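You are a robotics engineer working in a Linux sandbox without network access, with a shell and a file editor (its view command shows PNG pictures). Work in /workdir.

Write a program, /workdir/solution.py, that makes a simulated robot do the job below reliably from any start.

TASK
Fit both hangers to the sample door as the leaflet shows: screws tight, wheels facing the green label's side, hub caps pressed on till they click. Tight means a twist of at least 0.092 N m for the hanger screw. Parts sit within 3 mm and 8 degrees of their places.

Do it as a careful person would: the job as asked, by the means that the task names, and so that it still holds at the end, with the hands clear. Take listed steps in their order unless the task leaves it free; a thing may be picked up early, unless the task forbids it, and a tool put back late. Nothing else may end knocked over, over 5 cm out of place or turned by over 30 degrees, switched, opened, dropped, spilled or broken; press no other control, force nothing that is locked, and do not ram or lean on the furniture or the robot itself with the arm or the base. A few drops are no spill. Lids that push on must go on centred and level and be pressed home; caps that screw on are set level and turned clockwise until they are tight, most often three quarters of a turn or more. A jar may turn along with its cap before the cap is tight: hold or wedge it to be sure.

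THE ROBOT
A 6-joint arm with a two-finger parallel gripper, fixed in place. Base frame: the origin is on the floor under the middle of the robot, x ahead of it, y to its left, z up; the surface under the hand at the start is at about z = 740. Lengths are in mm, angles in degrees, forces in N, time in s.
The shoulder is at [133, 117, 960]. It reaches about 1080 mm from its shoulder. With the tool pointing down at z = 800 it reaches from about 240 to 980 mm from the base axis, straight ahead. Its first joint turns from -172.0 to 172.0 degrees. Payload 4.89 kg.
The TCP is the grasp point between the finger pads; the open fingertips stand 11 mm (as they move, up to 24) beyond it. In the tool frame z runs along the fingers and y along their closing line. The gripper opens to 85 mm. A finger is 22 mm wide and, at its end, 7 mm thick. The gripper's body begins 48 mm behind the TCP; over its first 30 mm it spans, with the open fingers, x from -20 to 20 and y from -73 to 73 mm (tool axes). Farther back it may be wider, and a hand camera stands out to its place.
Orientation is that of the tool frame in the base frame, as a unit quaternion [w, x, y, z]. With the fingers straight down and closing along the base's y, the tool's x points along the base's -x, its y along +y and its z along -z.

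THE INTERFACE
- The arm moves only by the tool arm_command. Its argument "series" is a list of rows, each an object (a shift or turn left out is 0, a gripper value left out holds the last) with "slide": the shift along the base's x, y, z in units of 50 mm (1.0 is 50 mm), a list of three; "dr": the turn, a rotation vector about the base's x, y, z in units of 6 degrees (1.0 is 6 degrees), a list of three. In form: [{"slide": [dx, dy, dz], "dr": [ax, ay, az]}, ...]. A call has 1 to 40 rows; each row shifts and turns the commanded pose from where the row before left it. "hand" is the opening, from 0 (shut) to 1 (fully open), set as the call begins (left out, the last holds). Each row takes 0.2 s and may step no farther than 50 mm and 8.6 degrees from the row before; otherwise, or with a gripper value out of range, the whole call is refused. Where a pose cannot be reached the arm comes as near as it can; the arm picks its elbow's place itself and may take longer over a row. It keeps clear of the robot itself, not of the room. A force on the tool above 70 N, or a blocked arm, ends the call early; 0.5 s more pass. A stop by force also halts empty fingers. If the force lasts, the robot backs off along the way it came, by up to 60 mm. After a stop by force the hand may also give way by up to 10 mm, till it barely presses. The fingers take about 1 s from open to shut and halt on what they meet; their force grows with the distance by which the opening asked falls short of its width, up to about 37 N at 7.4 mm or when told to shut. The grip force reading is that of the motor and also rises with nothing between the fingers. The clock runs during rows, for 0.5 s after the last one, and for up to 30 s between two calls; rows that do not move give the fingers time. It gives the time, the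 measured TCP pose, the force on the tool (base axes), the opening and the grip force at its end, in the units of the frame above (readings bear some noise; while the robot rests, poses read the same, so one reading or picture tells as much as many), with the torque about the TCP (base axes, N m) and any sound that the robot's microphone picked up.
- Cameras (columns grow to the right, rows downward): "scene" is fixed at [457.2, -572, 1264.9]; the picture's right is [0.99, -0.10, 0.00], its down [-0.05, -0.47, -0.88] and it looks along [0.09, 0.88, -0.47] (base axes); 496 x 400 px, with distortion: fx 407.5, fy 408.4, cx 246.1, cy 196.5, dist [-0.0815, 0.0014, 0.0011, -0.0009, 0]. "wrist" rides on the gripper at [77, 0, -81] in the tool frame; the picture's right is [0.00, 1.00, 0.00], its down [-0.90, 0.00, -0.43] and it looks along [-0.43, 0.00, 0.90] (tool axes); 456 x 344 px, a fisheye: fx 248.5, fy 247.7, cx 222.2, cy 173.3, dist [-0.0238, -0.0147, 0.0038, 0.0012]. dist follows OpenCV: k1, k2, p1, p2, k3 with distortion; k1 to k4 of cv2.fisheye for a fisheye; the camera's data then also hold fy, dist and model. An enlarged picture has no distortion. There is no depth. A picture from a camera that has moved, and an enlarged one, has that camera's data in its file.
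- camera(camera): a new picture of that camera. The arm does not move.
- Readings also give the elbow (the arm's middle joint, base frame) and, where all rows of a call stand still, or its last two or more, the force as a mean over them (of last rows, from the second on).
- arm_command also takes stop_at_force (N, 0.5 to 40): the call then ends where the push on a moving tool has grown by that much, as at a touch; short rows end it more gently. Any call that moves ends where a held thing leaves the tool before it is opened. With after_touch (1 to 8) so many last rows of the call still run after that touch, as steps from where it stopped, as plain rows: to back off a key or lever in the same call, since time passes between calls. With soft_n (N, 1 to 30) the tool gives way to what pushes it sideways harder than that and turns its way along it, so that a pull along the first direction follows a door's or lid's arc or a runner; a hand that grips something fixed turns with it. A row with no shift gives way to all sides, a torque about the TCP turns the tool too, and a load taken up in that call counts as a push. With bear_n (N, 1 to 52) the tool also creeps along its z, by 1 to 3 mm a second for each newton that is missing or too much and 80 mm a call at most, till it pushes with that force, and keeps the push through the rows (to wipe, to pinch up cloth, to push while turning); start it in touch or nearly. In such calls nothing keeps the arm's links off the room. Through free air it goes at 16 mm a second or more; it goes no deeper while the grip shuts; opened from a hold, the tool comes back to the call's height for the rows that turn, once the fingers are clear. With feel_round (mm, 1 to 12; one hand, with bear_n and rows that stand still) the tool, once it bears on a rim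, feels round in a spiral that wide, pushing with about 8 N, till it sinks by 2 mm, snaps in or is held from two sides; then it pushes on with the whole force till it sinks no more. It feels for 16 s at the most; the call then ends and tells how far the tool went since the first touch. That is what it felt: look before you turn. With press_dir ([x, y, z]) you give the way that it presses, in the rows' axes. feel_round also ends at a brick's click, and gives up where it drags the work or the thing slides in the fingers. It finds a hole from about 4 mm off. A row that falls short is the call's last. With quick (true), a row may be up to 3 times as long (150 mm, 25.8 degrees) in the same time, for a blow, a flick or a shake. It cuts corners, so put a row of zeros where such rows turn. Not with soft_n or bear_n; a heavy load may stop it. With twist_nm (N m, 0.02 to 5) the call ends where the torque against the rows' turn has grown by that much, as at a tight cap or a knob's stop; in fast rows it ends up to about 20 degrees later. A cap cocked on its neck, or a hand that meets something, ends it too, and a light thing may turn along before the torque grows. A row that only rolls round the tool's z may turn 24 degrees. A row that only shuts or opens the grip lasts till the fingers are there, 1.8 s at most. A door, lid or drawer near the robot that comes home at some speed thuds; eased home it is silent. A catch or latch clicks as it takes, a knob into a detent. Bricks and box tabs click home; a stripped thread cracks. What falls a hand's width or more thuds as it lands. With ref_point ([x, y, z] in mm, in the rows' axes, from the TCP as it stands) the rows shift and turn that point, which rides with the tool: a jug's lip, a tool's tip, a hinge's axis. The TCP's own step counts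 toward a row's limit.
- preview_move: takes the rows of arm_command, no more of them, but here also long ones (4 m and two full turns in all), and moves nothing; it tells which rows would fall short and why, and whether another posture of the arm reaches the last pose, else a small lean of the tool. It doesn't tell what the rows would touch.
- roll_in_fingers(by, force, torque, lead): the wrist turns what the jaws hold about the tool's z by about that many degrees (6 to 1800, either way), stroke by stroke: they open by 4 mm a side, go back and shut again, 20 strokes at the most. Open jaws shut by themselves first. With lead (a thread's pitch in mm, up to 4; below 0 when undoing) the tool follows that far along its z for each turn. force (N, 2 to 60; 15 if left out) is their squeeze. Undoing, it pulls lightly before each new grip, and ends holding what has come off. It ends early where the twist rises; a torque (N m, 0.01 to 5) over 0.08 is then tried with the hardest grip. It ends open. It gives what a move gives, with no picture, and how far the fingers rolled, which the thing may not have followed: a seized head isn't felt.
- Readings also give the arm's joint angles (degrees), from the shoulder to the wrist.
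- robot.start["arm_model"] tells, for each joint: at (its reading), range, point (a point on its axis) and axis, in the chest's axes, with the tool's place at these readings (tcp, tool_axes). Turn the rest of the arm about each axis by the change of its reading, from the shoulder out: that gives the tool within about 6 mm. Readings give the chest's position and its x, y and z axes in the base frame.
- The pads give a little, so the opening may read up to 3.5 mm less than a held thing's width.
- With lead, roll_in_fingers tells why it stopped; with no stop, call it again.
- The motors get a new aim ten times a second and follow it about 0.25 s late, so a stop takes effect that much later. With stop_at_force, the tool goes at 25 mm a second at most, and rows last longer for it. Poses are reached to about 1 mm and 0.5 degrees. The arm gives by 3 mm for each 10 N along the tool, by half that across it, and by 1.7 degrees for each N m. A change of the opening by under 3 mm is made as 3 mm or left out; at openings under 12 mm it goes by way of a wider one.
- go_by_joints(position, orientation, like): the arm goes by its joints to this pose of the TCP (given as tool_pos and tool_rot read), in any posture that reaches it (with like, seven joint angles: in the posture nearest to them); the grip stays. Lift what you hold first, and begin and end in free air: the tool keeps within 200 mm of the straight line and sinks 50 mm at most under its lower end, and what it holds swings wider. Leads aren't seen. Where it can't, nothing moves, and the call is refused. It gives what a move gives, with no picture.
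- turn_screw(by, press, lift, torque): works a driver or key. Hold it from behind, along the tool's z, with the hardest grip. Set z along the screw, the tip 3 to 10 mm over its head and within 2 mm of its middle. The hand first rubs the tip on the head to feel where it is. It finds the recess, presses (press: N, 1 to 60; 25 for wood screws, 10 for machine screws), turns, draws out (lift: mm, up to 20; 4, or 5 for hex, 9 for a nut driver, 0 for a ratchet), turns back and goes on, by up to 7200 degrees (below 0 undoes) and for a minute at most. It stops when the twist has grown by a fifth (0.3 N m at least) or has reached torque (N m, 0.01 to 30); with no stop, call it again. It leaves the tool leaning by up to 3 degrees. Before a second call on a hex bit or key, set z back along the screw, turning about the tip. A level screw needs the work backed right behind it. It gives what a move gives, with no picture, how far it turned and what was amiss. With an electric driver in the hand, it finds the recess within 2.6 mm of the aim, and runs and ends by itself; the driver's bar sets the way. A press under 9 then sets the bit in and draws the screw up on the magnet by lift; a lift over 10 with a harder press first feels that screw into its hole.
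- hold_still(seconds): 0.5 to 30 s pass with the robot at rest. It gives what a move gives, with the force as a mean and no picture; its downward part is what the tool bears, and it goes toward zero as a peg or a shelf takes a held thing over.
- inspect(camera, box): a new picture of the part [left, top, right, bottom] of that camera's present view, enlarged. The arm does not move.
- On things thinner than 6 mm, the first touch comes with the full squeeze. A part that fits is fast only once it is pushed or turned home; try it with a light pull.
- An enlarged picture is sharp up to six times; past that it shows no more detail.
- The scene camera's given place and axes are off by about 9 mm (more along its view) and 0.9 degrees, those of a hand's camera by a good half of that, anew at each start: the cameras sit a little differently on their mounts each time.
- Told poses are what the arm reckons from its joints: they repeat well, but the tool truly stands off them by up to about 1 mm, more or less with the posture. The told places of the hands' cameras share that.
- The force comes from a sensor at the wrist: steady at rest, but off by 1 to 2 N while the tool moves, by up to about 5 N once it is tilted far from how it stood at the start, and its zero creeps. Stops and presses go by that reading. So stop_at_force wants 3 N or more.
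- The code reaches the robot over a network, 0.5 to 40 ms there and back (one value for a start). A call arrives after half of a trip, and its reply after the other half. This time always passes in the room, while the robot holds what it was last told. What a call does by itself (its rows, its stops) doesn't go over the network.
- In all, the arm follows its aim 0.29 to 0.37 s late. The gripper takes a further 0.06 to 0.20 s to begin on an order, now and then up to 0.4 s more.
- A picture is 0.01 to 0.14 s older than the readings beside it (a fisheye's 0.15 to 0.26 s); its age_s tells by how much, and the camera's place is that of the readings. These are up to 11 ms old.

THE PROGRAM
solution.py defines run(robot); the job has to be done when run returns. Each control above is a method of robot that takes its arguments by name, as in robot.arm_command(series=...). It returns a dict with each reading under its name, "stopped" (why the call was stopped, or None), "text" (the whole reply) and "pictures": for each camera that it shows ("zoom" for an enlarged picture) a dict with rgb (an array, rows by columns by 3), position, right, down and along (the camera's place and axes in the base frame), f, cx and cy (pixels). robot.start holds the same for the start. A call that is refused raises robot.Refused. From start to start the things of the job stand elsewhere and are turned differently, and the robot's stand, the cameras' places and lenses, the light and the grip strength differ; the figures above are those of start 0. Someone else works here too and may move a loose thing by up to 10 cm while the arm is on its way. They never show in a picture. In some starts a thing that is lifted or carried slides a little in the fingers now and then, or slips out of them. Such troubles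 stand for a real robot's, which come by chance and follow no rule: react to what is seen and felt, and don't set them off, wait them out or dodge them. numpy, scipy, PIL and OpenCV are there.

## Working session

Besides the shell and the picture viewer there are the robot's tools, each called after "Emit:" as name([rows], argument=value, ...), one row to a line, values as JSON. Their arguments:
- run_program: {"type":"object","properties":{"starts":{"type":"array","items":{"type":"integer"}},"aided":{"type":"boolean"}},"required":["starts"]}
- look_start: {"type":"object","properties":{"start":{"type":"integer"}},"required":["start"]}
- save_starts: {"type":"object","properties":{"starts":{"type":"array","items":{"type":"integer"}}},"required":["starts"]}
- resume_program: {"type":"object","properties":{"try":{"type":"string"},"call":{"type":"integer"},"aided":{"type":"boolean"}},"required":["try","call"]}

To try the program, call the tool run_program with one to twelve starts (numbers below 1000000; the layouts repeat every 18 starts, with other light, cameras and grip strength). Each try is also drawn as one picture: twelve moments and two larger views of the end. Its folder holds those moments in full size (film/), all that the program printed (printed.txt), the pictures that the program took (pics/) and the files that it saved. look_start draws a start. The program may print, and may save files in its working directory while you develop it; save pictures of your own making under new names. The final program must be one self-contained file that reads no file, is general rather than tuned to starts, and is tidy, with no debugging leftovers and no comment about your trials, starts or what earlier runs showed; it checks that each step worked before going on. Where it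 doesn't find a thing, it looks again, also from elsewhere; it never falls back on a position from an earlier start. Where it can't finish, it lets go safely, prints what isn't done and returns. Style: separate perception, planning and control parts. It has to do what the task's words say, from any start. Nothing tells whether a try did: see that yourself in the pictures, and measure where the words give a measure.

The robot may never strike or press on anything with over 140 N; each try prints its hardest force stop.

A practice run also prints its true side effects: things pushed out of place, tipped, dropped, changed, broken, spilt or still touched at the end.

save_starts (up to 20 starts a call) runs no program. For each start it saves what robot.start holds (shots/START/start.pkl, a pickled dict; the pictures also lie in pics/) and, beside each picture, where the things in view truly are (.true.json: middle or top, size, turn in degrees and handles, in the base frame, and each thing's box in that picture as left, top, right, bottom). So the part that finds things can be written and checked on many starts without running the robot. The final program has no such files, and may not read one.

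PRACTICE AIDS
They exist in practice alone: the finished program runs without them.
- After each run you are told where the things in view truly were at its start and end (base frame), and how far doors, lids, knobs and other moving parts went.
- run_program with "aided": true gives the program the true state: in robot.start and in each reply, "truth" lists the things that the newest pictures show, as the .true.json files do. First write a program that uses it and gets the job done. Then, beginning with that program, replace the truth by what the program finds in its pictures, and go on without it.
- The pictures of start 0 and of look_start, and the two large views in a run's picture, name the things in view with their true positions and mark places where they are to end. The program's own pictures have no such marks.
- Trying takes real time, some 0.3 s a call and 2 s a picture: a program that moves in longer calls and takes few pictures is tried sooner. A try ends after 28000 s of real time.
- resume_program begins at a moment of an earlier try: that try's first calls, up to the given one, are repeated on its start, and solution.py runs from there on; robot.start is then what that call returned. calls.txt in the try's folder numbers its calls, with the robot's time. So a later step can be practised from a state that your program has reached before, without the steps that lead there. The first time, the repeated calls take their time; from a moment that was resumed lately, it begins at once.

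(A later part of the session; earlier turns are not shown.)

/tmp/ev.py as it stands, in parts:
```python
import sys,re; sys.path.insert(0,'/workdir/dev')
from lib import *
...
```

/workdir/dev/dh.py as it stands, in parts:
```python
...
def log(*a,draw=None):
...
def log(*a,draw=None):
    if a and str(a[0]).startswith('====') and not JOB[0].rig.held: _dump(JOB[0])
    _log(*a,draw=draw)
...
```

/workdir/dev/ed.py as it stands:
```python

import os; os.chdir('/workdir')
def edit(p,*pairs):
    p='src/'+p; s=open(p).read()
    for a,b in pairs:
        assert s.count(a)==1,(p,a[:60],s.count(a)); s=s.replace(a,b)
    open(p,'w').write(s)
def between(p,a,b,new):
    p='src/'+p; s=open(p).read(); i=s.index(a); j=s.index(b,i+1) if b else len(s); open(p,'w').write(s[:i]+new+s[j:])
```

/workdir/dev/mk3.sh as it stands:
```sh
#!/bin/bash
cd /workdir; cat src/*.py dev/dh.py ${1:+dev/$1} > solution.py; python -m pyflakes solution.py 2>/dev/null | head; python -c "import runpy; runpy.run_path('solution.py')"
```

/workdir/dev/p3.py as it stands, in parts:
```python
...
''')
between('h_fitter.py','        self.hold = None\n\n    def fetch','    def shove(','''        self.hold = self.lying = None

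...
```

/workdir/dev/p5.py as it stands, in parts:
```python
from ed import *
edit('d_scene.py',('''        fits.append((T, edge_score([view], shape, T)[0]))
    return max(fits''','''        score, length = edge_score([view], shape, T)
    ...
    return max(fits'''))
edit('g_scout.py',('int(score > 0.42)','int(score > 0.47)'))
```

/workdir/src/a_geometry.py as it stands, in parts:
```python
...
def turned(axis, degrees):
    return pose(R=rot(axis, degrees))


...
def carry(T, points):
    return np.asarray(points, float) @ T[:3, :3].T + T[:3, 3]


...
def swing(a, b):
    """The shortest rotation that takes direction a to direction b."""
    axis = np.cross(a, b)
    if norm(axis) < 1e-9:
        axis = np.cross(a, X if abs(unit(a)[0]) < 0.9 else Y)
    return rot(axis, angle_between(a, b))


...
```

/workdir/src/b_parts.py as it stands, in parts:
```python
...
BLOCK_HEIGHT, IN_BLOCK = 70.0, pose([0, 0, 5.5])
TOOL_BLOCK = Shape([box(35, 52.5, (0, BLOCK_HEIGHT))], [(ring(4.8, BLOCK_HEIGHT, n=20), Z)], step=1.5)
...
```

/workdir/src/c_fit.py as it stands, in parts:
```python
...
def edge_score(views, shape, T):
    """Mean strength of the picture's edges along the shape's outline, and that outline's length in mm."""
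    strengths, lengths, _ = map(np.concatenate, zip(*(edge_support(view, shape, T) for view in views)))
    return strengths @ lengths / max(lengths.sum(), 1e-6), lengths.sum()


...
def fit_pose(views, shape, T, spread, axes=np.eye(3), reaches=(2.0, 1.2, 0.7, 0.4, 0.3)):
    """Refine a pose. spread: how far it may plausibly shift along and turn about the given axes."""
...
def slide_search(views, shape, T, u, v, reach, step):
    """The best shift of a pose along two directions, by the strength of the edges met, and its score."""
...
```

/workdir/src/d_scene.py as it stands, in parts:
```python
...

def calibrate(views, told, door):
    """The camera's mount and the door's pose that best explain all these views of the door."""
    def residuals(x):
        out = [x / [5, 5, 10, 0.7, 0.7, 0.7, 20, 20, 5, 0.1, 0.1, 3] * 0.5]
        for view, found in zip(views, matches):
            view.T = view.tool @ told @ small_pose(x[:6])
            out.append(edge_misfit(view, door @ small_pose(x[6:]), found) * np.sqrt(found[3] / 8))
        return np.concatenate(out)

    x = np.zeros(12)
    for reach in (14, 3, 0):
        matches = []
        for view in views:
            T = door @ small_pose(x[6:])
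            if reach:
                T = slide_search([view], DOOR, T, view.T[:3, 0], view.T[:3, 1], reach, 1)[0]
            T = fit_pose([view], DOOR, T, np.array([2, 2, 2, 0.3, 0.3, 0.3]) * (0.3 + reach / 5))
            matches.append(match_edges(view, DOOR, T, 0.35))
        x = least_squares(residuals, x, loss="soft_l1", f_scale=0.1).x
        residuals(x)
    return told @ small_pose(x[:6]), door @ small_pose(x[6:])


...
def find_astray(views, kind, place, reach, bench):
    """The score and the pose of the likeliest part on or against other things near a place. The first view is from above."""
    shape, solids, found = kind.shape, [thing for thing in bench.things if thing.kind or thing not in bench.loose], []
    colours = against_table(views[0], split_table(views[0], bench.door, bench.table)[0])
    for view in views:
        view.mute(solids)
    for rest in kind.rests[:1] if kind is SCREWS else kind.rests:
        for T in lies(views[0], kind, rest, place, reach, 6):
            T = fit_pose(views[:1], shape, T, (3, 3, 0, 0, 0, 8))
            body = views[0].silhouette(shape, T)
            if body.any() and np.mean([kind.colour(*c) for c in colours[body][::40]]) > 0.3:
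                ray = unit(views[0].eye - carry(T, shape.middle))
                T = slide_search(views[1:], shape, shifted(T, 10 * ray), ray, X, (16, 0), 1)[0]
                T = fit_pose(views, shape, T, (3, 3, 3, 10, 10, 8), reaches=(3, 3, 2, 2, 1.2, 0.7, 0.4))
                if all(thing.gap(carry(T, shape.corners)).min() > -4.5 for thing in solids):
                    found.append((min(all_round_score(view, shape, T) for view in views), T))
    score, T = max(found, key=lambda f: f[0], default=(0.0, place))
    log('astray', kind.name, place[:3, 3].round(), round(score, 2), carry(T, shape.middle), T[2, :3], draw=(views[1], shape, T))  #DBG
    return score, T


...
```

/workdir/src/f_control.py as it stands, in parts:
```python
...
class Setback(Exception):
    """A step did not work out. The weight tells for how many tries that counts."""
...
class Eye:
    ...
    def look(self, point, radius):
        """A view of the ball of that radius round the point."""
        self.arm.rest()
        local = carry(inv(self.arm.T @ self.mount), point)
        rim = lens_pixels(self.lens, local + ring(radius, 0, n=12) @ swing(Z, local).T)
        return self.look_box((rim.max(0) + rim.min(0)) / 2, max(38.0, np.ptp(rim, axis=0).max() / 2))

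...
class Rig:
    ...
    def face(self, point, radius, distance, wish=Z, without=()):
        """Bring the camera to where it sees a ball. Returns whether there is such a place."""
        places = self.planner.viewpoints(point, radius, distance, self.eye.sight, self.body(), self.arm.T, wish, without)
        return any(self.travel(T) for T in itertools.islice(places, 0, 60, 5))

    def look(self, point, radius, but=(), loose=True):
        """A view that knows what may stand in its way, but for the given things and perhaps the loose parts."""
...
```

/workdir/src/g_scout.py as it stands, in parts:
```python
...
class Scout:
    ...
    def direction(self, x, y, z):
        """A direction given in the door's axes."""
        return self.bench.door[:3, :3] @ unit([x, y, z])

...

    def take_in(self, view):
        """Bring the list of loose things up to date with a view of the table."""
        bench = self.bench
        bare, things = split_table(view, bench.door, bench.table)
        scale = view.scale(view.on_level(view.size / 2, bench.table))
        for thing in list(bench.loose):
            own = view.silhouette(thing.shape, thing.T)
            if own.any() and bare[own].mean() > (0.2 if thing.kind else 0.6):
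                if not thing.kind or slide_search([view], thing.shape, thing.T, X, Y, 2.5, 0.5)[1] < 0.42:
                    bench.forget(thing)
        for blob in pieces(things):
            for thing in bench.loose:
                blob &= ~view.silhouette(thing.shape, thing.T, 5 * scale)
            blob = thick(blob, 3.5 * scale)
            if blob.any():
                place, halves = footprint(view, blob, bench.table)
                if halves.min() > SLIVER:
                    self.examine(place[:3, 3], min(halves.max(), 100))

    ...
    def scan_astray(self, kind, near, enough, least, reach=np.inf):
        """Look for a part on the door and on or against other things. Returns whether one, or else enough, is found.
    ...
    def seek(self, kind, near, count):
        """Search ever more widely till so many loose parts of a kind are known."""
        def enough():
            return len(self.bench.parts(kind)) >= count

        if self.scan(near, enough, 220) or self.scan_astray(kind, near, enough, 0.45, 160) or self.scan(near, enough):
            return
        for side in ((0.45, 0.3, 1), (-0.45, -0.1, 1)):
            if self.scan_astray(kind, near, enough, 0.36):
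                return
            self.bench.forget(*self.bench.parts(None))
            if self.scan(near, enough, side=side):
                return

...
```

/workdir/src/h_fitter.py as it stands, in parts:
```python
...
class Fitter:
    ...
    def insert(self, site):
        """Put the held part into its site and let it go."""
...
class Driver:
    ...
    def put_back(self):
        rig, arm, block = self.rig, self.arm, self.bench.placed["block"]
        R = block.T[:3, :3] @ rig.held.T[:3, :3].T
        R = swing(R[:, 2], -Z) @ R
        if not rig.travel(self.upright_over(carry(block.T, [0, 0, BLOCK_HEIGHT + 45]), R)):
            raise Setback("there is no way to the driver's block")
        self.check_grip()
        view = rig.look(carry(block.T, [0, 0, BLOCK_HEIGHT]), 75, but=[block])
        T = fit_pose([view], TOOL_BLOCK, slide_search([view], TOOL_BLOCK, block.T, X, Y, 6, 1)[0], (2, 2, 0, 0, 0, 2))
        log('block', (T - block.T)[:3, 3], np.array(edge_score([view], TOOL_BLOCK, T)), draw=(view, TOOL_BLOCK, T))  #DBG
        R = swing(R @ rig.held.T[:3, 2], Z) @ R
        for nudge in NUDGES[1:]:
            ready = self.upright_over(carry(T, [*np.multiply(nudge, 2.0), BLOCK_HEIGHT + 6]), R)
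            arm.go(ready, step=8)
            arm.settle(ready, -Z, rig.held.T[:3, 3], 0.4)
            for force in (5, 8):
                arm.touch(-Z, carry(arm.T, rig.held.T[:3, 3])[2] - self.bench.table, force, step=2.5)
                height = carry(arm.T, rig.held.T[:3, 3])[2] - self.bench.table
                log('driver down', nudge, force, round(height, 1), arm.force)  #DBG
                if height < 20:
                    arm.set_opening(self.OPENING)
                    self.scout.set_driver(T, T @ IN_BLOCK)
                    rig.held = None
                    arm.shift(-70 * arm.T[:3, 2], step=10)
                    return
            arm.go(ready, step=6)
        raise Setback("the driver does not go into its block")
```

View /tmp/a.png

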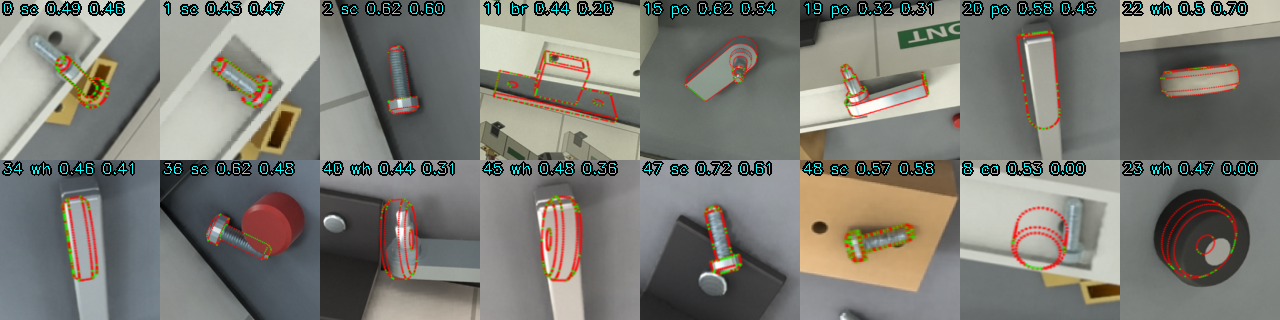

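```bash
cd /workdir && grep -h "\] block" runs/045_*/log.txt | cut -c1-70 | head -12; cat > /tmp/e.py <<'E'
import sys; sys.path.insert(0,'/workdir/dev')
from ed import *
edit('d_scene.py',
('''                T = fit_pose(views, shape, T, (3, 3, 3, 10, 10, 8), reaches=(3, 3, 2, 2, 1.2, 0.7, 0.4))
''','''                for reaches in ((4, 3, 3, 2), (2, 2, 1.2, 0.7, 0.4)):
                    T = fit_pose(views, shape, T, (3, 3, 3, 10, 10, 8), reaches=reaches)
'''),
('''def calibrate(views''','''def find_block(view, T, reach):
    """The pose of the empty tool block within reach of a former pose, or None."""
    turns = range(-90, 90, 5) if reach > 10 else [0]
    tries = [slide_search([view], TOOL_BLOCK, T @ turned(Z, yaw), X, Y, reach, 1 + reach / 50) for yaw in turns]
    T = fit_pose([view], TOOL_BLOCK, max(tries, key=lambda found: found[1])[0], (3, 3, 0, 0, 0, 3), reaches=(3, 2, 1.2, 0.7, 0.4, 0.3))
    log('block', T[:3, 3], np.array(edge_score([view], TOOL_BLOCK, T)), draw=(view, TOOL_BLOCK, T))  #DBG
    return T if edge_score([view], TOOL_BLOCK, T)[0] > 0.4 else None


def calibrate(views'''))
edit('g_scout.py',("self.scan_astray(kind, near, enough, 0.36)","self.scan_astray(kind, near, enough, least)"),
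("for side in ((0.45, 0.3, 1), (-0.45, -0.1, 1)):","for side, least in (((0.45, 0.3, 1), 0.38), ((-0.45, -0.1, 1), 0.3)):"),
('''    def take_in(self''','''    def seek_block(self):
        """Find the empty tool block again, wherever near its last place it now stands."""
        block = self.bench.placed["block"]
        for side in ((0, 0.4, 1), (-0.5, 0.2, 1)):
            if self.rig.face(block.middle, 1, 480, self.direction(*side), [block]):
                T = find_block(self.rig.look(block.middle, 200, but=[block]), block.T, 120)
                if T is not None:
                    block.T = T
                    return

    def take_in(self'''))
between('h_fitter.py','''        view = rig.look(carry(block.T, [0, 0, BLOCK_HEIGHT]), 75''','''        R = swing(R @ rig.held''','''        T = find_block(rig.look(carry(block.T, [0, 0, BLOCK_HEIGHT]), 75, but=[block]), block.T, 6)
        if T is None:
            self.scout.seek_block()
            raise Setback("the driver's block has been moved")
''')
E
python /tmp/e.py; dev/mk3.sh; OMP_NUM_THREADS=1 python /tmp/ev.py
```

```text
[645] block [1.68 0.18 0.  ] [  0.82 394.76]
[572] block [-0.25 -0.11  0.  ] [  0.76 388.94]
[619] block [-1.26 -0.5   0.  ] [  0.83 401.77]
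[558] block [-0.59  0.66  0.  ] [  0.8  399.99]
[547] block [-0.33  0.26  0.  ] [  0.77 391.53]
[656] block [-0.5   0.35  0.  ] [  0.77 410.87]
[523] block [-0.26 -0.39  0.  ] [  0.79 396.37]
[770] block [ 0.09 -0.06  0.  ] [  0.79 382.17]
[519] block [-0.4   1.03  0.  ] [  0.77 402.72]
[851] block [2.86 0.92 0.  ] [  0.82 397.31]
[598] block [ 0.   -0.23  0.  ] [  0.77 388.67]
```

```bash
cd /workdir && sed -i 's/TOOL_BLOCK, T)\[0\] > 0.4 else None/TOOL_BLOCK, T)[0] > 0.55 else None/' src/d_scene.py && dev/mk3.sh
```

```text
(no output)
```

Emit:
run_program(starts=[55,60,50,51,36,38,39,43])

```text
start 55: the program ran to its end; ended at 1693 s after 1087 calls; force stops 0; side effects: none; picture: runs/048_start55/film.png
truly, at the start (base frame, mm): hanger bracket middle [673.0, 639.0, 753.0], turned 60.0 degrees; axle post middle [779.0, 337.0, 755.0], turned -132.0 degrees; nylon wheel middle [601.0, 457.0, 745.0], turned -41.0 degrees; hanger bracket middle [590.0, 377.0, 753.0], turned -145.0 degrees; axle post middle [502.0, 483.0, 755.0], turned 8.0 degrees; nylon wheel middle [646.0, 232.0, 745.0], turned -78.0 degrees; hanger screw middle [527.0, 242.0, 743.0], turned 82.0 degrees; hanger screw middle [845.0, 23.0, 743.0], turned 108.0 degrees; hub cap middle [693.0, 329.0, 745.0], turned 100.0 degrees; hanger screw middle [636.0, 123.0, 744.0], turned -175.0 degrees; hanger screw middle [577.0, 82.0, 743.0], turned -178.0 degrees; hub cap middle [672.0, 281.0, 745.0], turned -19.0 degrees; electric cross screwdriver middle [844.0, 138.0, 899.0], turned -86.0 degrees; way bar (green end pushed in: it drives in; red: o middle [839.0, 137.0, 848.0], slid to 5.0 (shut -5.0, open 5.0); screw block middle [670.0, 40.0, 750.0], turned -90.0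 degrees
truly, at the end (base frame, mm): hanger bracket middle [735.0, 195.0, 855.0], turned 90.0 degrees; axle post middle [724.0, 425.0, 872.0], turned -90.0 degrees; nylon wheel middle [721.0, 425.0, 889.0], turned 90.0 degrees; hanger bracket middle [735.0, 425.0, 855.0], turned -90.0 degrees; axle post middle [723.0, 195.0, 872.0], turned -90.0 degrees; nylon wheel middle [720.0, 195.0, 888.0], turned 90.0 degrees; hanger screw middle [735.0, 453.0, 839.0], turned 84.0 degrees; hanger screw middle [735.0, 167.0, 839.0], turned -137.0 degrees; hub cap middle [710.0, 425.0, 889.0], turned -90.0 degrees; hanger screw middle [735.0, 397.0, 839.0], turned -110.0 degrees; hanger screw middle [735.0, 223.0, 839.0], turned 109.0 degrees; hub cap middle [709.0, 195.0, 889.0], turned 90.0 degrees; electric cross screwdriver middle [845.0, 136.0, 899.0], turned -86.0 degrees; way bar (green end pushed in: it drives in; red: o middle [840.0, 137.0, 848.0], slid to 5.0 (shut -5.0, open 5.0); electric cross screwdriver shaft middle [845.0, 138.0, 795.0], turned to -9054.4 degrees (shut 0.0, open 360.0); tool block middle [845.0, 139.0, 775.0], turned -86.0 degrees
truly, parts that move: way bar (green end pushed in: it drives in; red: o slides from -5 (shut) to 5 (open) mm: 5 at the start, 5 to 5 on the way, 5 at the end; electric cross screwdriver shaft turns from 0 (shut) to 360 (open) degrees: -0 at the start, -9054.4 to -0 on the way, -9054.4 at the end; fittings box lid flap turns from 90 (shut) to 0 (open) degrees: 0 at the start, 0 to 0 on the way, 0 at the end; fittings box left lid wing turns from 90 (shut) to 0 (open) degrees: 0 at the start, 0 to 0 on the way, 0 at the end; fittings box lid turns from 90 (shut) to 0 (open) degrees: 0 at the start, 0 to 0 on the way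, 0 at the end; fittings box right lid wing turns from 90 (shut) to 0 (open) degrees: 0 at the start, 0 to 0 on the way, 0 at the end
Setback: a screw has been moved.
Both hangers are fitted.

start 60: the program ran to its end; ended at 1532 s after 956 calls; force stops 0; side effects: none; picture: runs/048_start60/film.png
truly, at the start (base frame, mm): hanger bracket middle [710.0, 556.0, 753.0], turned 180.0 degrees; axle post middle [459.0, 494.0, 755.0], turned -27.0 degrees; nylon wheel middle [611.0, 611.0, 745.0], turned -48.0 degrees; hanger bracket middle [616.0, 705.0, 753.0], turned 135.0 degrees; axle post middle [693.0, 392.0, 755.0], turned -146.0 degrees; nylon wheel middle [477.0, 112.0, 745.0], turned 180.0 degrees; hub cap middle [522.0, 53.0, 745.0], turned 163.0 degrees
truly, at the end (base frame, mm): hanger bracket middle [635.0, 475.0, 855.0], turned -90.0 degrees; axle post middle [624.0, 245.0, 872.0], turned -90.0 degrees; nylon wheel middle [621.0, 475.0, 889.0], turned 90.0 degrees; hanger bracket middle [635.0, 245.0, 855.0], turned 90.0 degrees; axle post middle [624.0, 475.0, 872.0], turned -90.0 degrees; nylon wheel middle [621.0, 245.0, 888.0], turned -68.0 degrees; hanger screw middle [635.0, 503.0, 839.0], turned 84.0 degrees; hanger screw middle [635.0, 447.0, 839.0], turned -111.0 degrees; hub cap middle [610.0, 475.0, 889.0], turned 90.0 degrees; hanger screw middle [635.0, 273.0, 839.0], turned 41.0 degrees; hanger screw middle [635.0, 217.0, 839.0], turned -21.0 degrees; hub cap middle [610.0, 245.0, 889.0], turned 90.0 degrees; electric cross screwdriver middle [755.0, 128.0, 899.0], turned -89.0 degrees; way bar (green end pushed in: it drives in; red: o middle [750.0, 129.0, 848.0], slid to 5.0 (shut -5.0, open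 5.0); electric cross screwdriver shaft middle [755.0, 130.0, 795.0], turned to -8952.9 degrees (shut 0.0, open 360.0); screw block middle [570.0, 90.0, 750.0], turned -90.0 degrees
truly, parts that move: way bar (green end pushed in: it drives in; red: o slides from -5 (shut) to 5 (open) mm: 5 at the start, 5 to 5 on the way, 5 at the end; electric cross screwdriver shaft turns from 0 (shut) to 360 (open) degrees: -0 at the start, -8952.9 to -0 on the way, -8952.9 at the end; fittings box lid flap turns from 90 (shut) to 0 (open) degrees: 0 at the start, 0 to 0 on the way, 0 at the end; fittings box lid turns from 90 (shut) to 0 (open) degrees: 0 at the start, 0 to 0 on the way, 0 at the end; fittings box left lid wing turns from 90 (shut) to 0 (open) degrees: 0 at the start, 0 to 0 on the way, 0 at the end; fittings box right lid wing turns from 90 (shut) to 0 (open) degrees: 0 at the start, 0 to 0 on the way, 0 at the end
Setback: the fingers missed a screw.
Both hangers are fitted.

start 50: the program ran to its end; ended at 1389 s after 870 calls; force stops 0; side effects: none; picture: runs/048_start50/film.png
truly, at the start (base frame, mm): hanger bracket middle [648.0, 725.0, 753.0], turned -52.0 degrees; axle post middle [449.0, 713.0, 755.0], turned -79.0 degrees; nylon wheel middle [512.0, 437.0, 745.0], turned 20.0 degrees; hanger bracket middle [629.0, 642.0, 753.0], turned -16.0 degrees; axle post middle [457.0, 578.0, 755.0], turned 78.0 degrees; nylon wheel middle [715.0, 401.0, 745.0], turned -180.0 degrees; hanger screw middle [514.0, 354.0, 743.0], turned 24.0 degrees; hanger screw middle [502.0, 199.0, 743.0], turned -145.0 degrees; hub cap middle [588.0, 328.0, 745.0], turned -145.0 degrees; hanger screw middle [535.0, 250.0, 743.0],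 turned 119.0 degrees; hanger screw middle [579.0, 395.0, 743.0], turned -83.0 degrees; hub cap middle [473.0, 246.0, 745.0], turned 72.0 degrees
truly, at the end (base frame, mm): hanger bracket middle [635.0, 295.0, 855.0], turned -90.0 degrees; axle post middle [624.0, 295.0, 872.0], turned -90.0 degrees; nylon wheel middle [621.0, 525.0, 888.0], turned -90.0 degrees; hanger bracket middle [635.0, 525.0, 855.0], turned 90.0 degrees; axle post middle [624.0, 525.0, 872.0], turned -90.0 degrees; nylon wheel middle [621.0, 295.0, 889.0], turned 90.0 degrees; hanger screw middle [635.0, 497.0, 839.0], turned -109.0 degrees; hanger screw middle [635.0, 267.0, 839.0], turned -113.0 degrees; hub cap middle [610.0, 525.0, 889.0], turned 90.0 degrees; hanger screw middle [635.0, 323.0, 839.0], turned 32.0 degrees; hanger screw middle [635.0, 553.0, 839.0], turned 54.0 degrees; hub cap middle [610.0, 295.0, 889.0], turned 90.0 degrees; electric cross screwdriver middle [711.0, 102.0, 899.0], turned -55.0 degrees; way bar (green end pushed in: it drives in; red: o middle [707.0, 98.0, 849.0], slid to 5.0 (shut -5.0, open 5.0); screw block middle [570.0, 140.0, 750.0], turned -90.0 degrees; electric cross screwdriver shaft middle [711.0, 99.0, 795.0], turned to -9045.6 degrees (shut 0.0, open 360.0)
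truly, parts that move: way bar (green end pushed in: it drives in; red: o slides from -5 (shut) to 5 (open) mm: 5 at the start, 5 to 5 on the way, 5 at the end; electric cross screwdriver shaft turns from 0 (shut) to 360 (open) degrees: -0 at the start, -9045.6 to -0 on the way, -9045.6 at the end
Both hangers are fitted.

start 51: the program ran to its end; ended at 1469 s after 917 calls; force stops 0; side effects: none; picture: runs/048_start51/film.png
truly, at the start (base frame, mm): hanger bracket middle [692.0, 699.0, 753.0], turned -94.0 degrees; axle post middle [691.0, 595.0, 755.0], turned 85.0 degrees; nylon wheel middle [454.0, 222.0, 745.0], turned -26.0 degrees; hanger bracket middle [567.0, 610.0, 753.0], turned -110.0 degrees; axle post middle [463.0, 368.0, 755.0], turned -128.0 degrees; nylon wheel middle [520.0, 176.0, 745.0], turned 4.0 degrees; hanger screw middle [483.0, 3.0, 743.0], turned 115.0 degrees; hanger screw middle [505.0, 71.0, 743.0], turned 123.0 degrees; hub cap middle [560.0, 538.0, 745.0], turned 65.0 degrees; hanger screw middle [564.0, 128.0, 743.0], turned -95.0 degrees; hanger screw middle [517.0, -86.0, 743.0], turned 158.0 degrees; hub cap middle [583.0, 371.0, 745.0], turned 112.0 degrees; electric cross screwdriver middle [687.0, -26.0, 899.0], turned -100.0 degrees; way bar (green end pushed in: it drives in; red: o middle [682.0, -26.0, 848.0], slid to 5.0 (shut -5.0, open 5.0); screw block middle [570.0, 40.0, 750.0], turned -90.0 degrees; tool block middle [688.0, -27.0, 775.0], turned -100.0 degrees
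truly, at the end (base frame, mm): hanger bracket middle [635.0, 195.0, 855.0], turned 90.0 degrees; axle post middle [623.0, 425.0, 872.0], turned -90.0 degrees; nylon wheel middle [621.0, 425.0, 888.0], turned -90.0 degrees; hanger bracket middle [635.0, 425.0, 855.0], turned -90.0 degrees; axle post middle [623.0, 195.0, 872.0], turned -90.0 degrees; nylon wheel middle [621.0, 195.0, 889.0], turned -90.0 degrees; hanger screw middle [635.0, 223.0, 839.0], turned 42.0 degrees; hanger screw middle [635.0, 397.0, 839.0], turned -110.0 degrees; hub cap middle [610.0, 195.0, 889.0], turned -90.0 degrees; hanger screw middle [635.0, 453.0, 839.0], turned 40.0 degrees; hanger screw middle [635.0, 167.0, 839.0], turned -139.0 degrees; hub cap middle [610.0, 425.0, 889.0], turned -90.0 degrees; electric cross screwdriver middle [685.0, -25.0, 899.0], turned -100.0 degrees; way bar (green end pushed in: it drives in; red: o middle [681.0, -25.0, 848.0], slid to 5.0 (shut -5.0, open 5.0); screw block middle [570.0, 40.0, 750.0], turned -90.0 degrees; electric cross screwdriver shaft middle [686.0, -27.0, 795.0], turned to -9008.4 degrees (shut 0.0, open 360.0)
truly, parts that move: way bar (green end pushed in: it drives in; red: o slides from -5 (shut) to 5 (open) mm: 5 at the start, 5 to 5 on the way, 5 at the end; electric cross screwdriver shaft turns from 0 (shut) to 360 (open) degrees: -0 at the start, -9008.4 to -0 on the way, -9008.4 at the end; fittings box lid flap turns from 90 (shut) to 0 (open) degrees: 0 at the start, 0 to 0 on the way, 0 at the end
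Setback: the fingers missed a cap.
Both hangers are fitted.

start 36: the program ran to its end; ended at 3893 s after 2426 calls; force stops 0; side effects: hg wheel1 on the floor; picture: runs/048_start36/film.png
truly, at the start (base frame, mm): hanger bracket middle [578.0, 464.0, 753.0], turned 155.0 degrees; axle post middle [796.0, 518.0, 755.0], turned 99.0 degrees; nylon wheel middle [649.0, 615.0, 745.0], turned -91.0 degrees; hanger bracket middle [592.0, 227.0, 753.0], turned -94.0 degrees; axle post middle [582.0, 323.0, 755.0], turned -138.0 degrees; nylon wheel middle [767.0, 451.0, 745.0], turned 10.0 degrees; hanger screw middle [497.0, -36.0, 743.0], turned -115.0 degrees; hanger screw middle [476.0, 311.0, 743.0], turned 75.0 degrees; hub cap middle [750.0, 223.0, 745.0], turned -22.0 degrees; hanger screw middle [550.0, -101.0, 743.0], turned 173.0 degrees; hub cap middle [841.0, 152.0, 745.0], turned 164.0 degrees; electric cross screwdriver middle [856.0, -28.0, 899.0], turned -73.0 degrees; screw block middle [620.0, -10.0, 750.0], turned -90.0 degrees; way bar (green end pushed in: it drives in; red: o middle [851.0, -29.0, 848.0], slid to 5.0 (shut -5.0, open 5.0); rubber door stop middle [635.0, -210.0, 750.0], turned -90.0 degrees; electric cross screwdriver shaft middle [856.0, -28.0, 795.0], turned to -0.0 degrees (shut 0.0, open 360.0)
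truly, at the end (base frame, mm): 
truly, parts that move: way bar (green end pushed in: it drives in; red: o slides from -5 (shut) to 5 (open) mm: 5 at the start, 5 to 5 on the way, 5 at the end; electric cross screwdriver shaft turns from 0 (shut) to 360 (open) degrees: -0 at the start, -9081.4 to -0 on the way, -9081.4 at the end; fittings box lid flap turns from 90 (shut) to 0 (open) degrees: 0 at the start, 0 to 0 on the way, 0 at the end; fittings box left lid wing turns from 90 (shut) to 0 (open) degrees: 0 at the start, 0 to 0 on the way, 0 at the end
Setback: a bracket slipped.
Setback: a move was cut short.
Setback: the right bracket's right screw did not get tight.
Setback: a move was cut short.
Setback: no wheel is to be seen.
Setback: no wheel is to be seen.
Setback: no wheel is to be seen.
Stopped: all tries to fit the right wheel failed.
Not done: fit the right wheel, fit the left cap, fit the right cap.

start 38: the program ran to its end; ended at 1389 s after 952 calls; force stops 0; side effects: none; picture: runs/048_start38/film.png
truly, at the start (base frame, mm): hanger bracket middle [555.0, 429.0, 753.0], turned 4.0 degrees; axle post middle [670.0, 418.0, 755.0], turned 43.0 degrees; nylon wheel middle [405.0, -31.0, 745.0], turned 131.0 degrees; hanger bracket middle [620.0, 513.0, 753.0], turned -60.0 degrees; axle post middle [509.0, 154.0, 755.0], turned 47.0 degrees; nylon wheel middle [626.0, 236.0, 745.0], turned -80.0 degrees; hanger screw middle [384.0, 55.0, 743.0], turned 45.0 degrees; hanger screw middle [409.0, 87.0, 743.0], turned 139.0 degrees; hub cap middle [513.0, 31.0, 745.0], turned -68.0 degrees; hanger screw middle [449.0, 111.0, 744.0], turned -75.0 degrees; hub cap middle [376.0, 253.0, 745.0], turned -39.0 degrees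; electric cross screwdriver middle [749.0, -76.0, 899.0], turned -105.0 degrees; way bar (green end pushed in: it drives in; red: o middle [744.0, -74.0, 848.0], slid to 5.0 (shut -5.0, open 5.0); screw block middle [520.0, -60.0, 750.0], turned -90.0 degrees; tool block middle [750.0, -76.0, 775.0], turned -105.0 degrees; rubber door stop middle [535.0, -260.0, 750.0], turned -90.0 degrees
truly, at the end (base frame, mm): hanger bracket middle [585.0, 325.0, 855.0], turned -90.0 degrees; axle post middle [574.0, 325.0, 872.0], turned -90.0 degrees; nylon wheel middle [571.0, 95.0, 888.0], turned 90.0 degrees; hanger bracket middle [585.0, 95.0, 855.0], turned -90.0 degrees; axle post middle [573.0, 95.0, 872.0], turned -90.0 degrees; nylon wheel middle [571.0, 325.0, 889.0], turned -90.0 degrees; hanger screw middle [585.0, 67.0, 839.0], turned -107.0 degrees; hanger screw middle [585.0, 123.0, 839.0], turned 39.0 degrees; hub cap middle [560.0, 95.0, 889.0], turned 90.0 degrees; hanger screw middle [585.0, 297.0, 839.0], turned -124.0 degrees; hanger screw middle [585.0, 353.0, 839.0], turned 116.0 degrees; hub cap middle [560.0, 325.0, 889.0], turned -90.0 degrees; screw block middle [520.0, -60.0, 750.0], turned -90.0 degrees; electric cross screwdriver middle [748.0, -76.0, 899.0], turned -105.0 degrees; way bar (green end pushed in: it drives in; red: o middle [744.0, -75.0, 848.0], slid to 5.0 (shut -5.0, open 5.0); electric cross screwdriver shaft middle [749.0, -76.0, 795.0], turned to -8967.7 degrees (shut 0.0, open 360.0)
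truly, parts that move: way bar (green end pushed in: it drives in; red: o slides from -5 (shut) to 5 (open) mm: 5 at the start, 5 to 5 on the way, 5 at the end; electric cross screwdriver shaft turns from 0 (shut) to 360 (open) degrees: -0 at the start, -8967.7 to -0 on the way, -8967.7 at the end
Both hangers are fitted.

start 39: the program ran to its end; ended at 4193 s after 2745 calls; force stops 0; side effects: hg hub2 on the floor; picture: runs/048_start39/film.png
truly, at the start (base frame, mm): hanger bracket middle [832.0, 405.0, 753.0], turned -67.0 degrees; axle post middle [581.0, 395.0, 755.0], turned 73.0 degrees; nylon wheel middle [736.0, 505.0, 745.0], turned -74.0 degrees; hanger bracket middle [646.0, 269.0, 753.0], turned 80.0 degrees; axle post middle [682.0, 557.0, 755.0], turned 96.0 degrees; nylon wheel middle [564.0, 47.0, 745.0], turned 156.0 degrees; hanger screw middle [567.0, 201.0, 743.0], turned -174.0 degrees; hanger screw middle [590.0, 143.0, 743.0], turned 70.0 degrees; hub cap middle [517.0, 135.0, 745.0], turned 73.0 degrees; hanger screw middle [610.0, 34.0, 743.0], turned 123.0 degrees; hanger screw middle [579.0, 306.0, 743.0], turned -115.0 degrees; hub cap middle [646.0, 382.0, 745.0], turned -36.0 degrees; electric cross screwdriver middle [809.0, 30.0, 899.0], turned -119.0 degrees; way bar (green end pushed in: it drives in; red: o middle [805.0, 32.0, 848.0], slid to 5.0 (shut -5.0, open 5.0); screw block middle [670.0, -10.0, 750.0], turned -90.0 degrees; electric cross screwdriver shaft middle [809.0, 29.0, 795.0], turned to -0.0 degrees (shut 0.0, open 360.0)
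truly, at the end (base frame, mm): hanger bracket middle [735.0, 375.0, 855.0], turned -90.0 degrees; axle post middle [724.0, 375.0, 872.0], turned -90.0 degrees; nylon wheel middle [721.0, 375.0, 888.0], turned 90.0 degrees; hanger bracket middle [735.0, 145.0, 855.0], turned 90.0 degrees; axle post middle [724.0, 145.0, 872.0], turned -90.0 degrees; nylon wheel middle [721.0, 145.0, 888.0], turned 90.0 degrees; hanger screw middle [735.0, 173.0, 839.0], turned 70.0 degrees; hub cap middle [710.0, 375.0, 889.0], turned 90.0 degrees; hanger screw middle [735.0, 117.0, 839.0], turned -151.0 degrees; hanger screw middle [735.0, 347.0, 839.0], turned 98.0 degrees; electric cross screwdriver middle [809.0, 32.0, 899.0], turned -119.0 degrees; way bar (green end pushed in: it drives in; red: o middle [805.0, 33.0, 848.0], slid to 5.0 (shut -5.0, open 5.0); electric cross screwdriver shaft middle [809.0, 29.0, 795.0], turned to -8916.8 degrees (shut 0.0, open 360.0); tool block middle [809.0, 29.0, 775.0], turned -119.0 degrees; screw block middle [670.0, -10.0, 750.0], turned -90.0 degrees; hanger leaflet middle [996.0, 361.0, 873.0], turned -84.0 degrees
truly, parts that move: way bar (green end pushed in: it drives in; red: o slides from -5 (shut) to 5 (open) mm: 5 at the start, 5 to 5 on the way, 5 at the end; electric cross screwdriver shaft turns from 0 (shut) to 360 (open) degrees: -0 at the start, -8916.8 to -0 on the way, -8916.8 at the end; fittings box lid flap turns from 90 (shut) to 0 (open) degrees: 0 at the start, 0 to 0 on the way, 0 at the end; fittings box left lid wing turns from 90 (shut) to 0 (open) degrees: 0 at the start, 0 to 0 on the way, 0 at the end; fittings box left back ear turns from 90 (shut) to 0 (open) degrees: 0 at the start, 0 to 0 on the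 way, 0 at the end; fittings box lid turns from 90 (shut) to 0 (open) degrees: 0 at the start, 0 to 0 on the way, 0 at the end; fittings box right lid wing turns from 90 (shut) to 0 (open) degrees: 0 at the start, 0 to 0 on the way, 0 at the end
Setback: a screw has been moved.
Setback: a move was cut short.
Setback: the left cap is not in its place.
Setback: no cap is to be seen.
Setback: no cap is to be seen.
Setback: no cap is to be seen.
Stopped: all tries to fit the right cap failed.
Not done: fit the right cap.

start 43: the program ran to its end; ended at 1451 s after 937 calls; force stops 0; side effects: none; picture: runs/048_start43/film.png
truly, at the start (base frame, mm): hanger bracket middle [511.0, 450.0, 753.0], turned 84.0 degrees; axle post middle [577.0, 502.0, 755.0], turned 154.0 degrees; nylon wheel middle [462.0, 224.0, 745.0], turned -77.0 degrees; hanger bracket middle [660.0, 638.0, 753.0], turned 66.0 degrees; axle post middle [456.0, 526.0, 755.0], turned 95.0 degrees; nylon wheel middle [546.0, 205.0, 745.0], turned -108.0 degrees; hub cap middle [445.0, 481.0, 745.0], turned -174.0 degrees; hanger screw middle [474.0, 286.0, 743.0], turned -176.0 degrees; hub cap middle [626.0, -91.0, 745.0], turned 33.0 degrees; electric cross screwdriver middle [710.0, 29.0, 899.0], turned -54.0 degrees; way bar (green end pushed in: it drives in; red: o middle [707.0, 26.0, 848.0], slid to 5.0 (shut -5.0, open 5.0); screw block middle [570.0, 40.0, 750.0], turned -90.0 degrees; tool block middle [711.0, 30.0, 775.0], turned -54.0 degrees; rubber door stop middle [585.0, -160.0, 750.0], turned -90.0 degrees; pull handle middle [710.0, -160.0, 750.0], turned -2.0 degrees; fittings box lid flap middle [577.0, -273.0, 741.0], turned to 0.0 degrees (shut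 90.0, open 0.0)
truly, at the end (base frame, mm): hanger bracket middle [635.0, 425.0, 855.0], turned 90.0 degrees; axle post middle [623.0, 425.0, 872.0], turned -90.0 degrees; nylon wheel middle [621.0, 195.0, 888.0], turned -90.0 degrees; hanger bracket middle [635.0, 195.0, 855.0], turned -90.0 degrees; axle post middle [624.0, 195.0, 872.0], turned -90.0 degrees; nylon wheel middle [621.0, 425.0, 889.0], turned 90.0 degrees; hanger screw middle [635.0, 453.0, 839.0], turned 37.0 degrees; hanger screw middle [635.0, 397.0, 839.0], turned -141.0 degrees; hub cap middle [610.0, 425.0, 889.0], turned 90.0 degrees; hanger screw middle [635.0, 223.0, 839.0], turned 71.0 degrees; hanger screw middle [635.0, 167.0, 839.0], turned 14.0 degrees; hub cap middle [610.0, 195.0, 889.0], turned 90.0 degrees; electric cross screwdriver middle [711.0, 31.0, 899.0], turned -54.0 degrees; way bar (green end pushed in: it drives in; red: o middle [707.0, 27.0, 848.0], slid to 5.0 (shut -5.0, open 5.0); electric cross screwdriver shaft middle [712.0, 29.0, 795.0], turned to -8920.4 degrees (shut 0.0, open 360.0); screw block middle [570.0, 40.0, 750.0], turned -90.0 degrees
truly, parts that move: way bar (green end pushed in: it drives in; red: o slides from -5 (shut) to 5 (open) mm: 5 at the start, 5 to 5 on the way, 5 at the end; fittings box lid flap turns from 90 (shut) to 0 (open) degrees: 0 at the start, 0 to 0 on the way, 0 at the end; electric cross screwdriver shaft turns from 0 (shut) to 360 (open) degrees: -0 at the start, -8920.4 to -0 on the way, -8920.4 at the end
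Setback: the fingers missed a screw.
Both hangers are fitted.
```

```bash
cd /workdir; grep -hE "SETBACK" runs/048_start36/log.txt | cut -c1-190 | head -5; echo; n=$(grep -n "left cap is not" runs/048_start39/log.txt | head -1 | cut -d: -f1); sed -n "$((n-22)),$((n+1))p" runs/048_start39/log.txt | cut -c1-190
```

```text
[171] SETBACK a bracket slipped None [] at [-33.  93. -32.]
[487] SETBACK a move was cut short stopped in row 10: the held thing left the tool; the commanded pose is now the measured one [] at [-329.  137.  -11.]
[644] SETBACK the right bracket's right screw did not get tight None ['heard: click'] at [-142.   -4.  256.]
[946] SETBACK a move was cut short stopped in row 12: the held thing left the tool; the commanded pose is now the measured one ['heard: thud'] at [-116.   73.  100.]
[1423] SETBACK no wheel is to be seen None ['heard: thud', 'heard: thud, thud'] at [400. 125. 234.]

[639] table 0.57 rise 2.13
[641] gripped 33.6 [0.02 0.44 0.13]
[644] in hand [0.63 0.62 0.66] 0 [([-0.2, -0. ], -0.0), ([0.1, 0. ], 4.3), ([-0.1,  1.4], 0.1)]
[653] in hand [0.66 0.67 0.71] 0 [([ 0.1, -0. ], -0.0), ([0.3, 0. ], 3.5), ([0. , 1.5], 1.0)]
[653] host [-0.    0.01  0.03] [  0.63 234.87] q [1.3, 29.5, 0.0, 129.2, 210.7, 90.7, 0.7]
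[657] touch (0, 0) 4 short -1.4 [1.4  0.36 0.32] [ 0.1   0.05 -0.18] [-3.12 -0.89 -1.4 ]
[663] check right wheel 0.65 short [0.81] [-0.66  0.08  0.04] [-0.   -0.49  0.09]
[663] ==== fit the left cap
[672] lie cap [(126, 0.76), (7, 0.34), (75, 0.69)]
[672] holds cap [122.  89. -96.] 222 {'lean': 38, 'az': -120, 'camup': True, 'w': 16, 'op': 28.0, 'cost': 1.7} staging None
[678] last look [0.2  0.09 0.  ] 0.0 [ 0.73 96.7 ]
[683] table 0.22 rise 1.35
[685] gripped 16.1 [ 0.56 -0.16 -0.2 ]
[688] in hand [0.84 0.84 0.85] 0 [([-0.2, -0. ], 0.0), ([-0.2,  0. ], 0.2), ([-0.1,  0. ], 1.3)]
[690]    ! arm_command stopped in row 23: the held thing left the tool; the commanded pose is now the measured one ['heard: thud, thud']
[690] SETBACK a move was cut short stopped in row 23: the held thing left the tool; the commanded pose is now the measured one ['heard: thud, thud'] at [116.  84.  35.]
[690] ==== fit the left wheel
[696] check left wheel 0.66 short [2.24] [-2.05  0.27  0.04] [-0.   -0.51 -0.39]
[696] ==== fit the left cap
[700] check left cap 0.2 short [] [1.75 0.02 0.07] [-0.   -0.74  0.07]
[704] check left cap 0.22 short [] [-10.65   0.92  -0.59] [0.04 0.1  0.12]
[708] check left cap 0.24 short [] [-2.18 -0.68 -0.38] [-0.02 -1.09  0.66]
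[708] SETBACK the left cap is not in its place None ['heard: thud, thud'] at [ 58.  13. 133.]
[708] ==== fit the left wheel
```

```bash
cd /workdir && wc -l src/*.py && cat dev/mk3.sh && ls runs | tail -20
```

```text
   216 src/a_geometry.py
   205 src/b_parts.py
   238 src/c_fit.py
   306 src/d_scene.py
   214 src/e_plan.py
   218 src/e_qgrasp.py
   200 src/f_control.py
   255 src/g_scout.py
   390 src/h_fitter.py
   123 src/i_job.py
  2365 total
#!/bin/bash
cd /workdir; cat src/*.py dev/dh.py ${1:+dev/$1} > solution.py; python -m pyflakes solution.py 2>/dev/null | head; python -c "import runpy; runpy.run_path('solution.py')"
045_start26
045_start27
046_start20
046_start25
047_start21
047_start28
047_start29
047_start30
047_start32
047_start33
047_start37
047_start42
048_start36
048_start38
048_start39
048_start43
048_start50
048_start51
048_start55
048_start60
```

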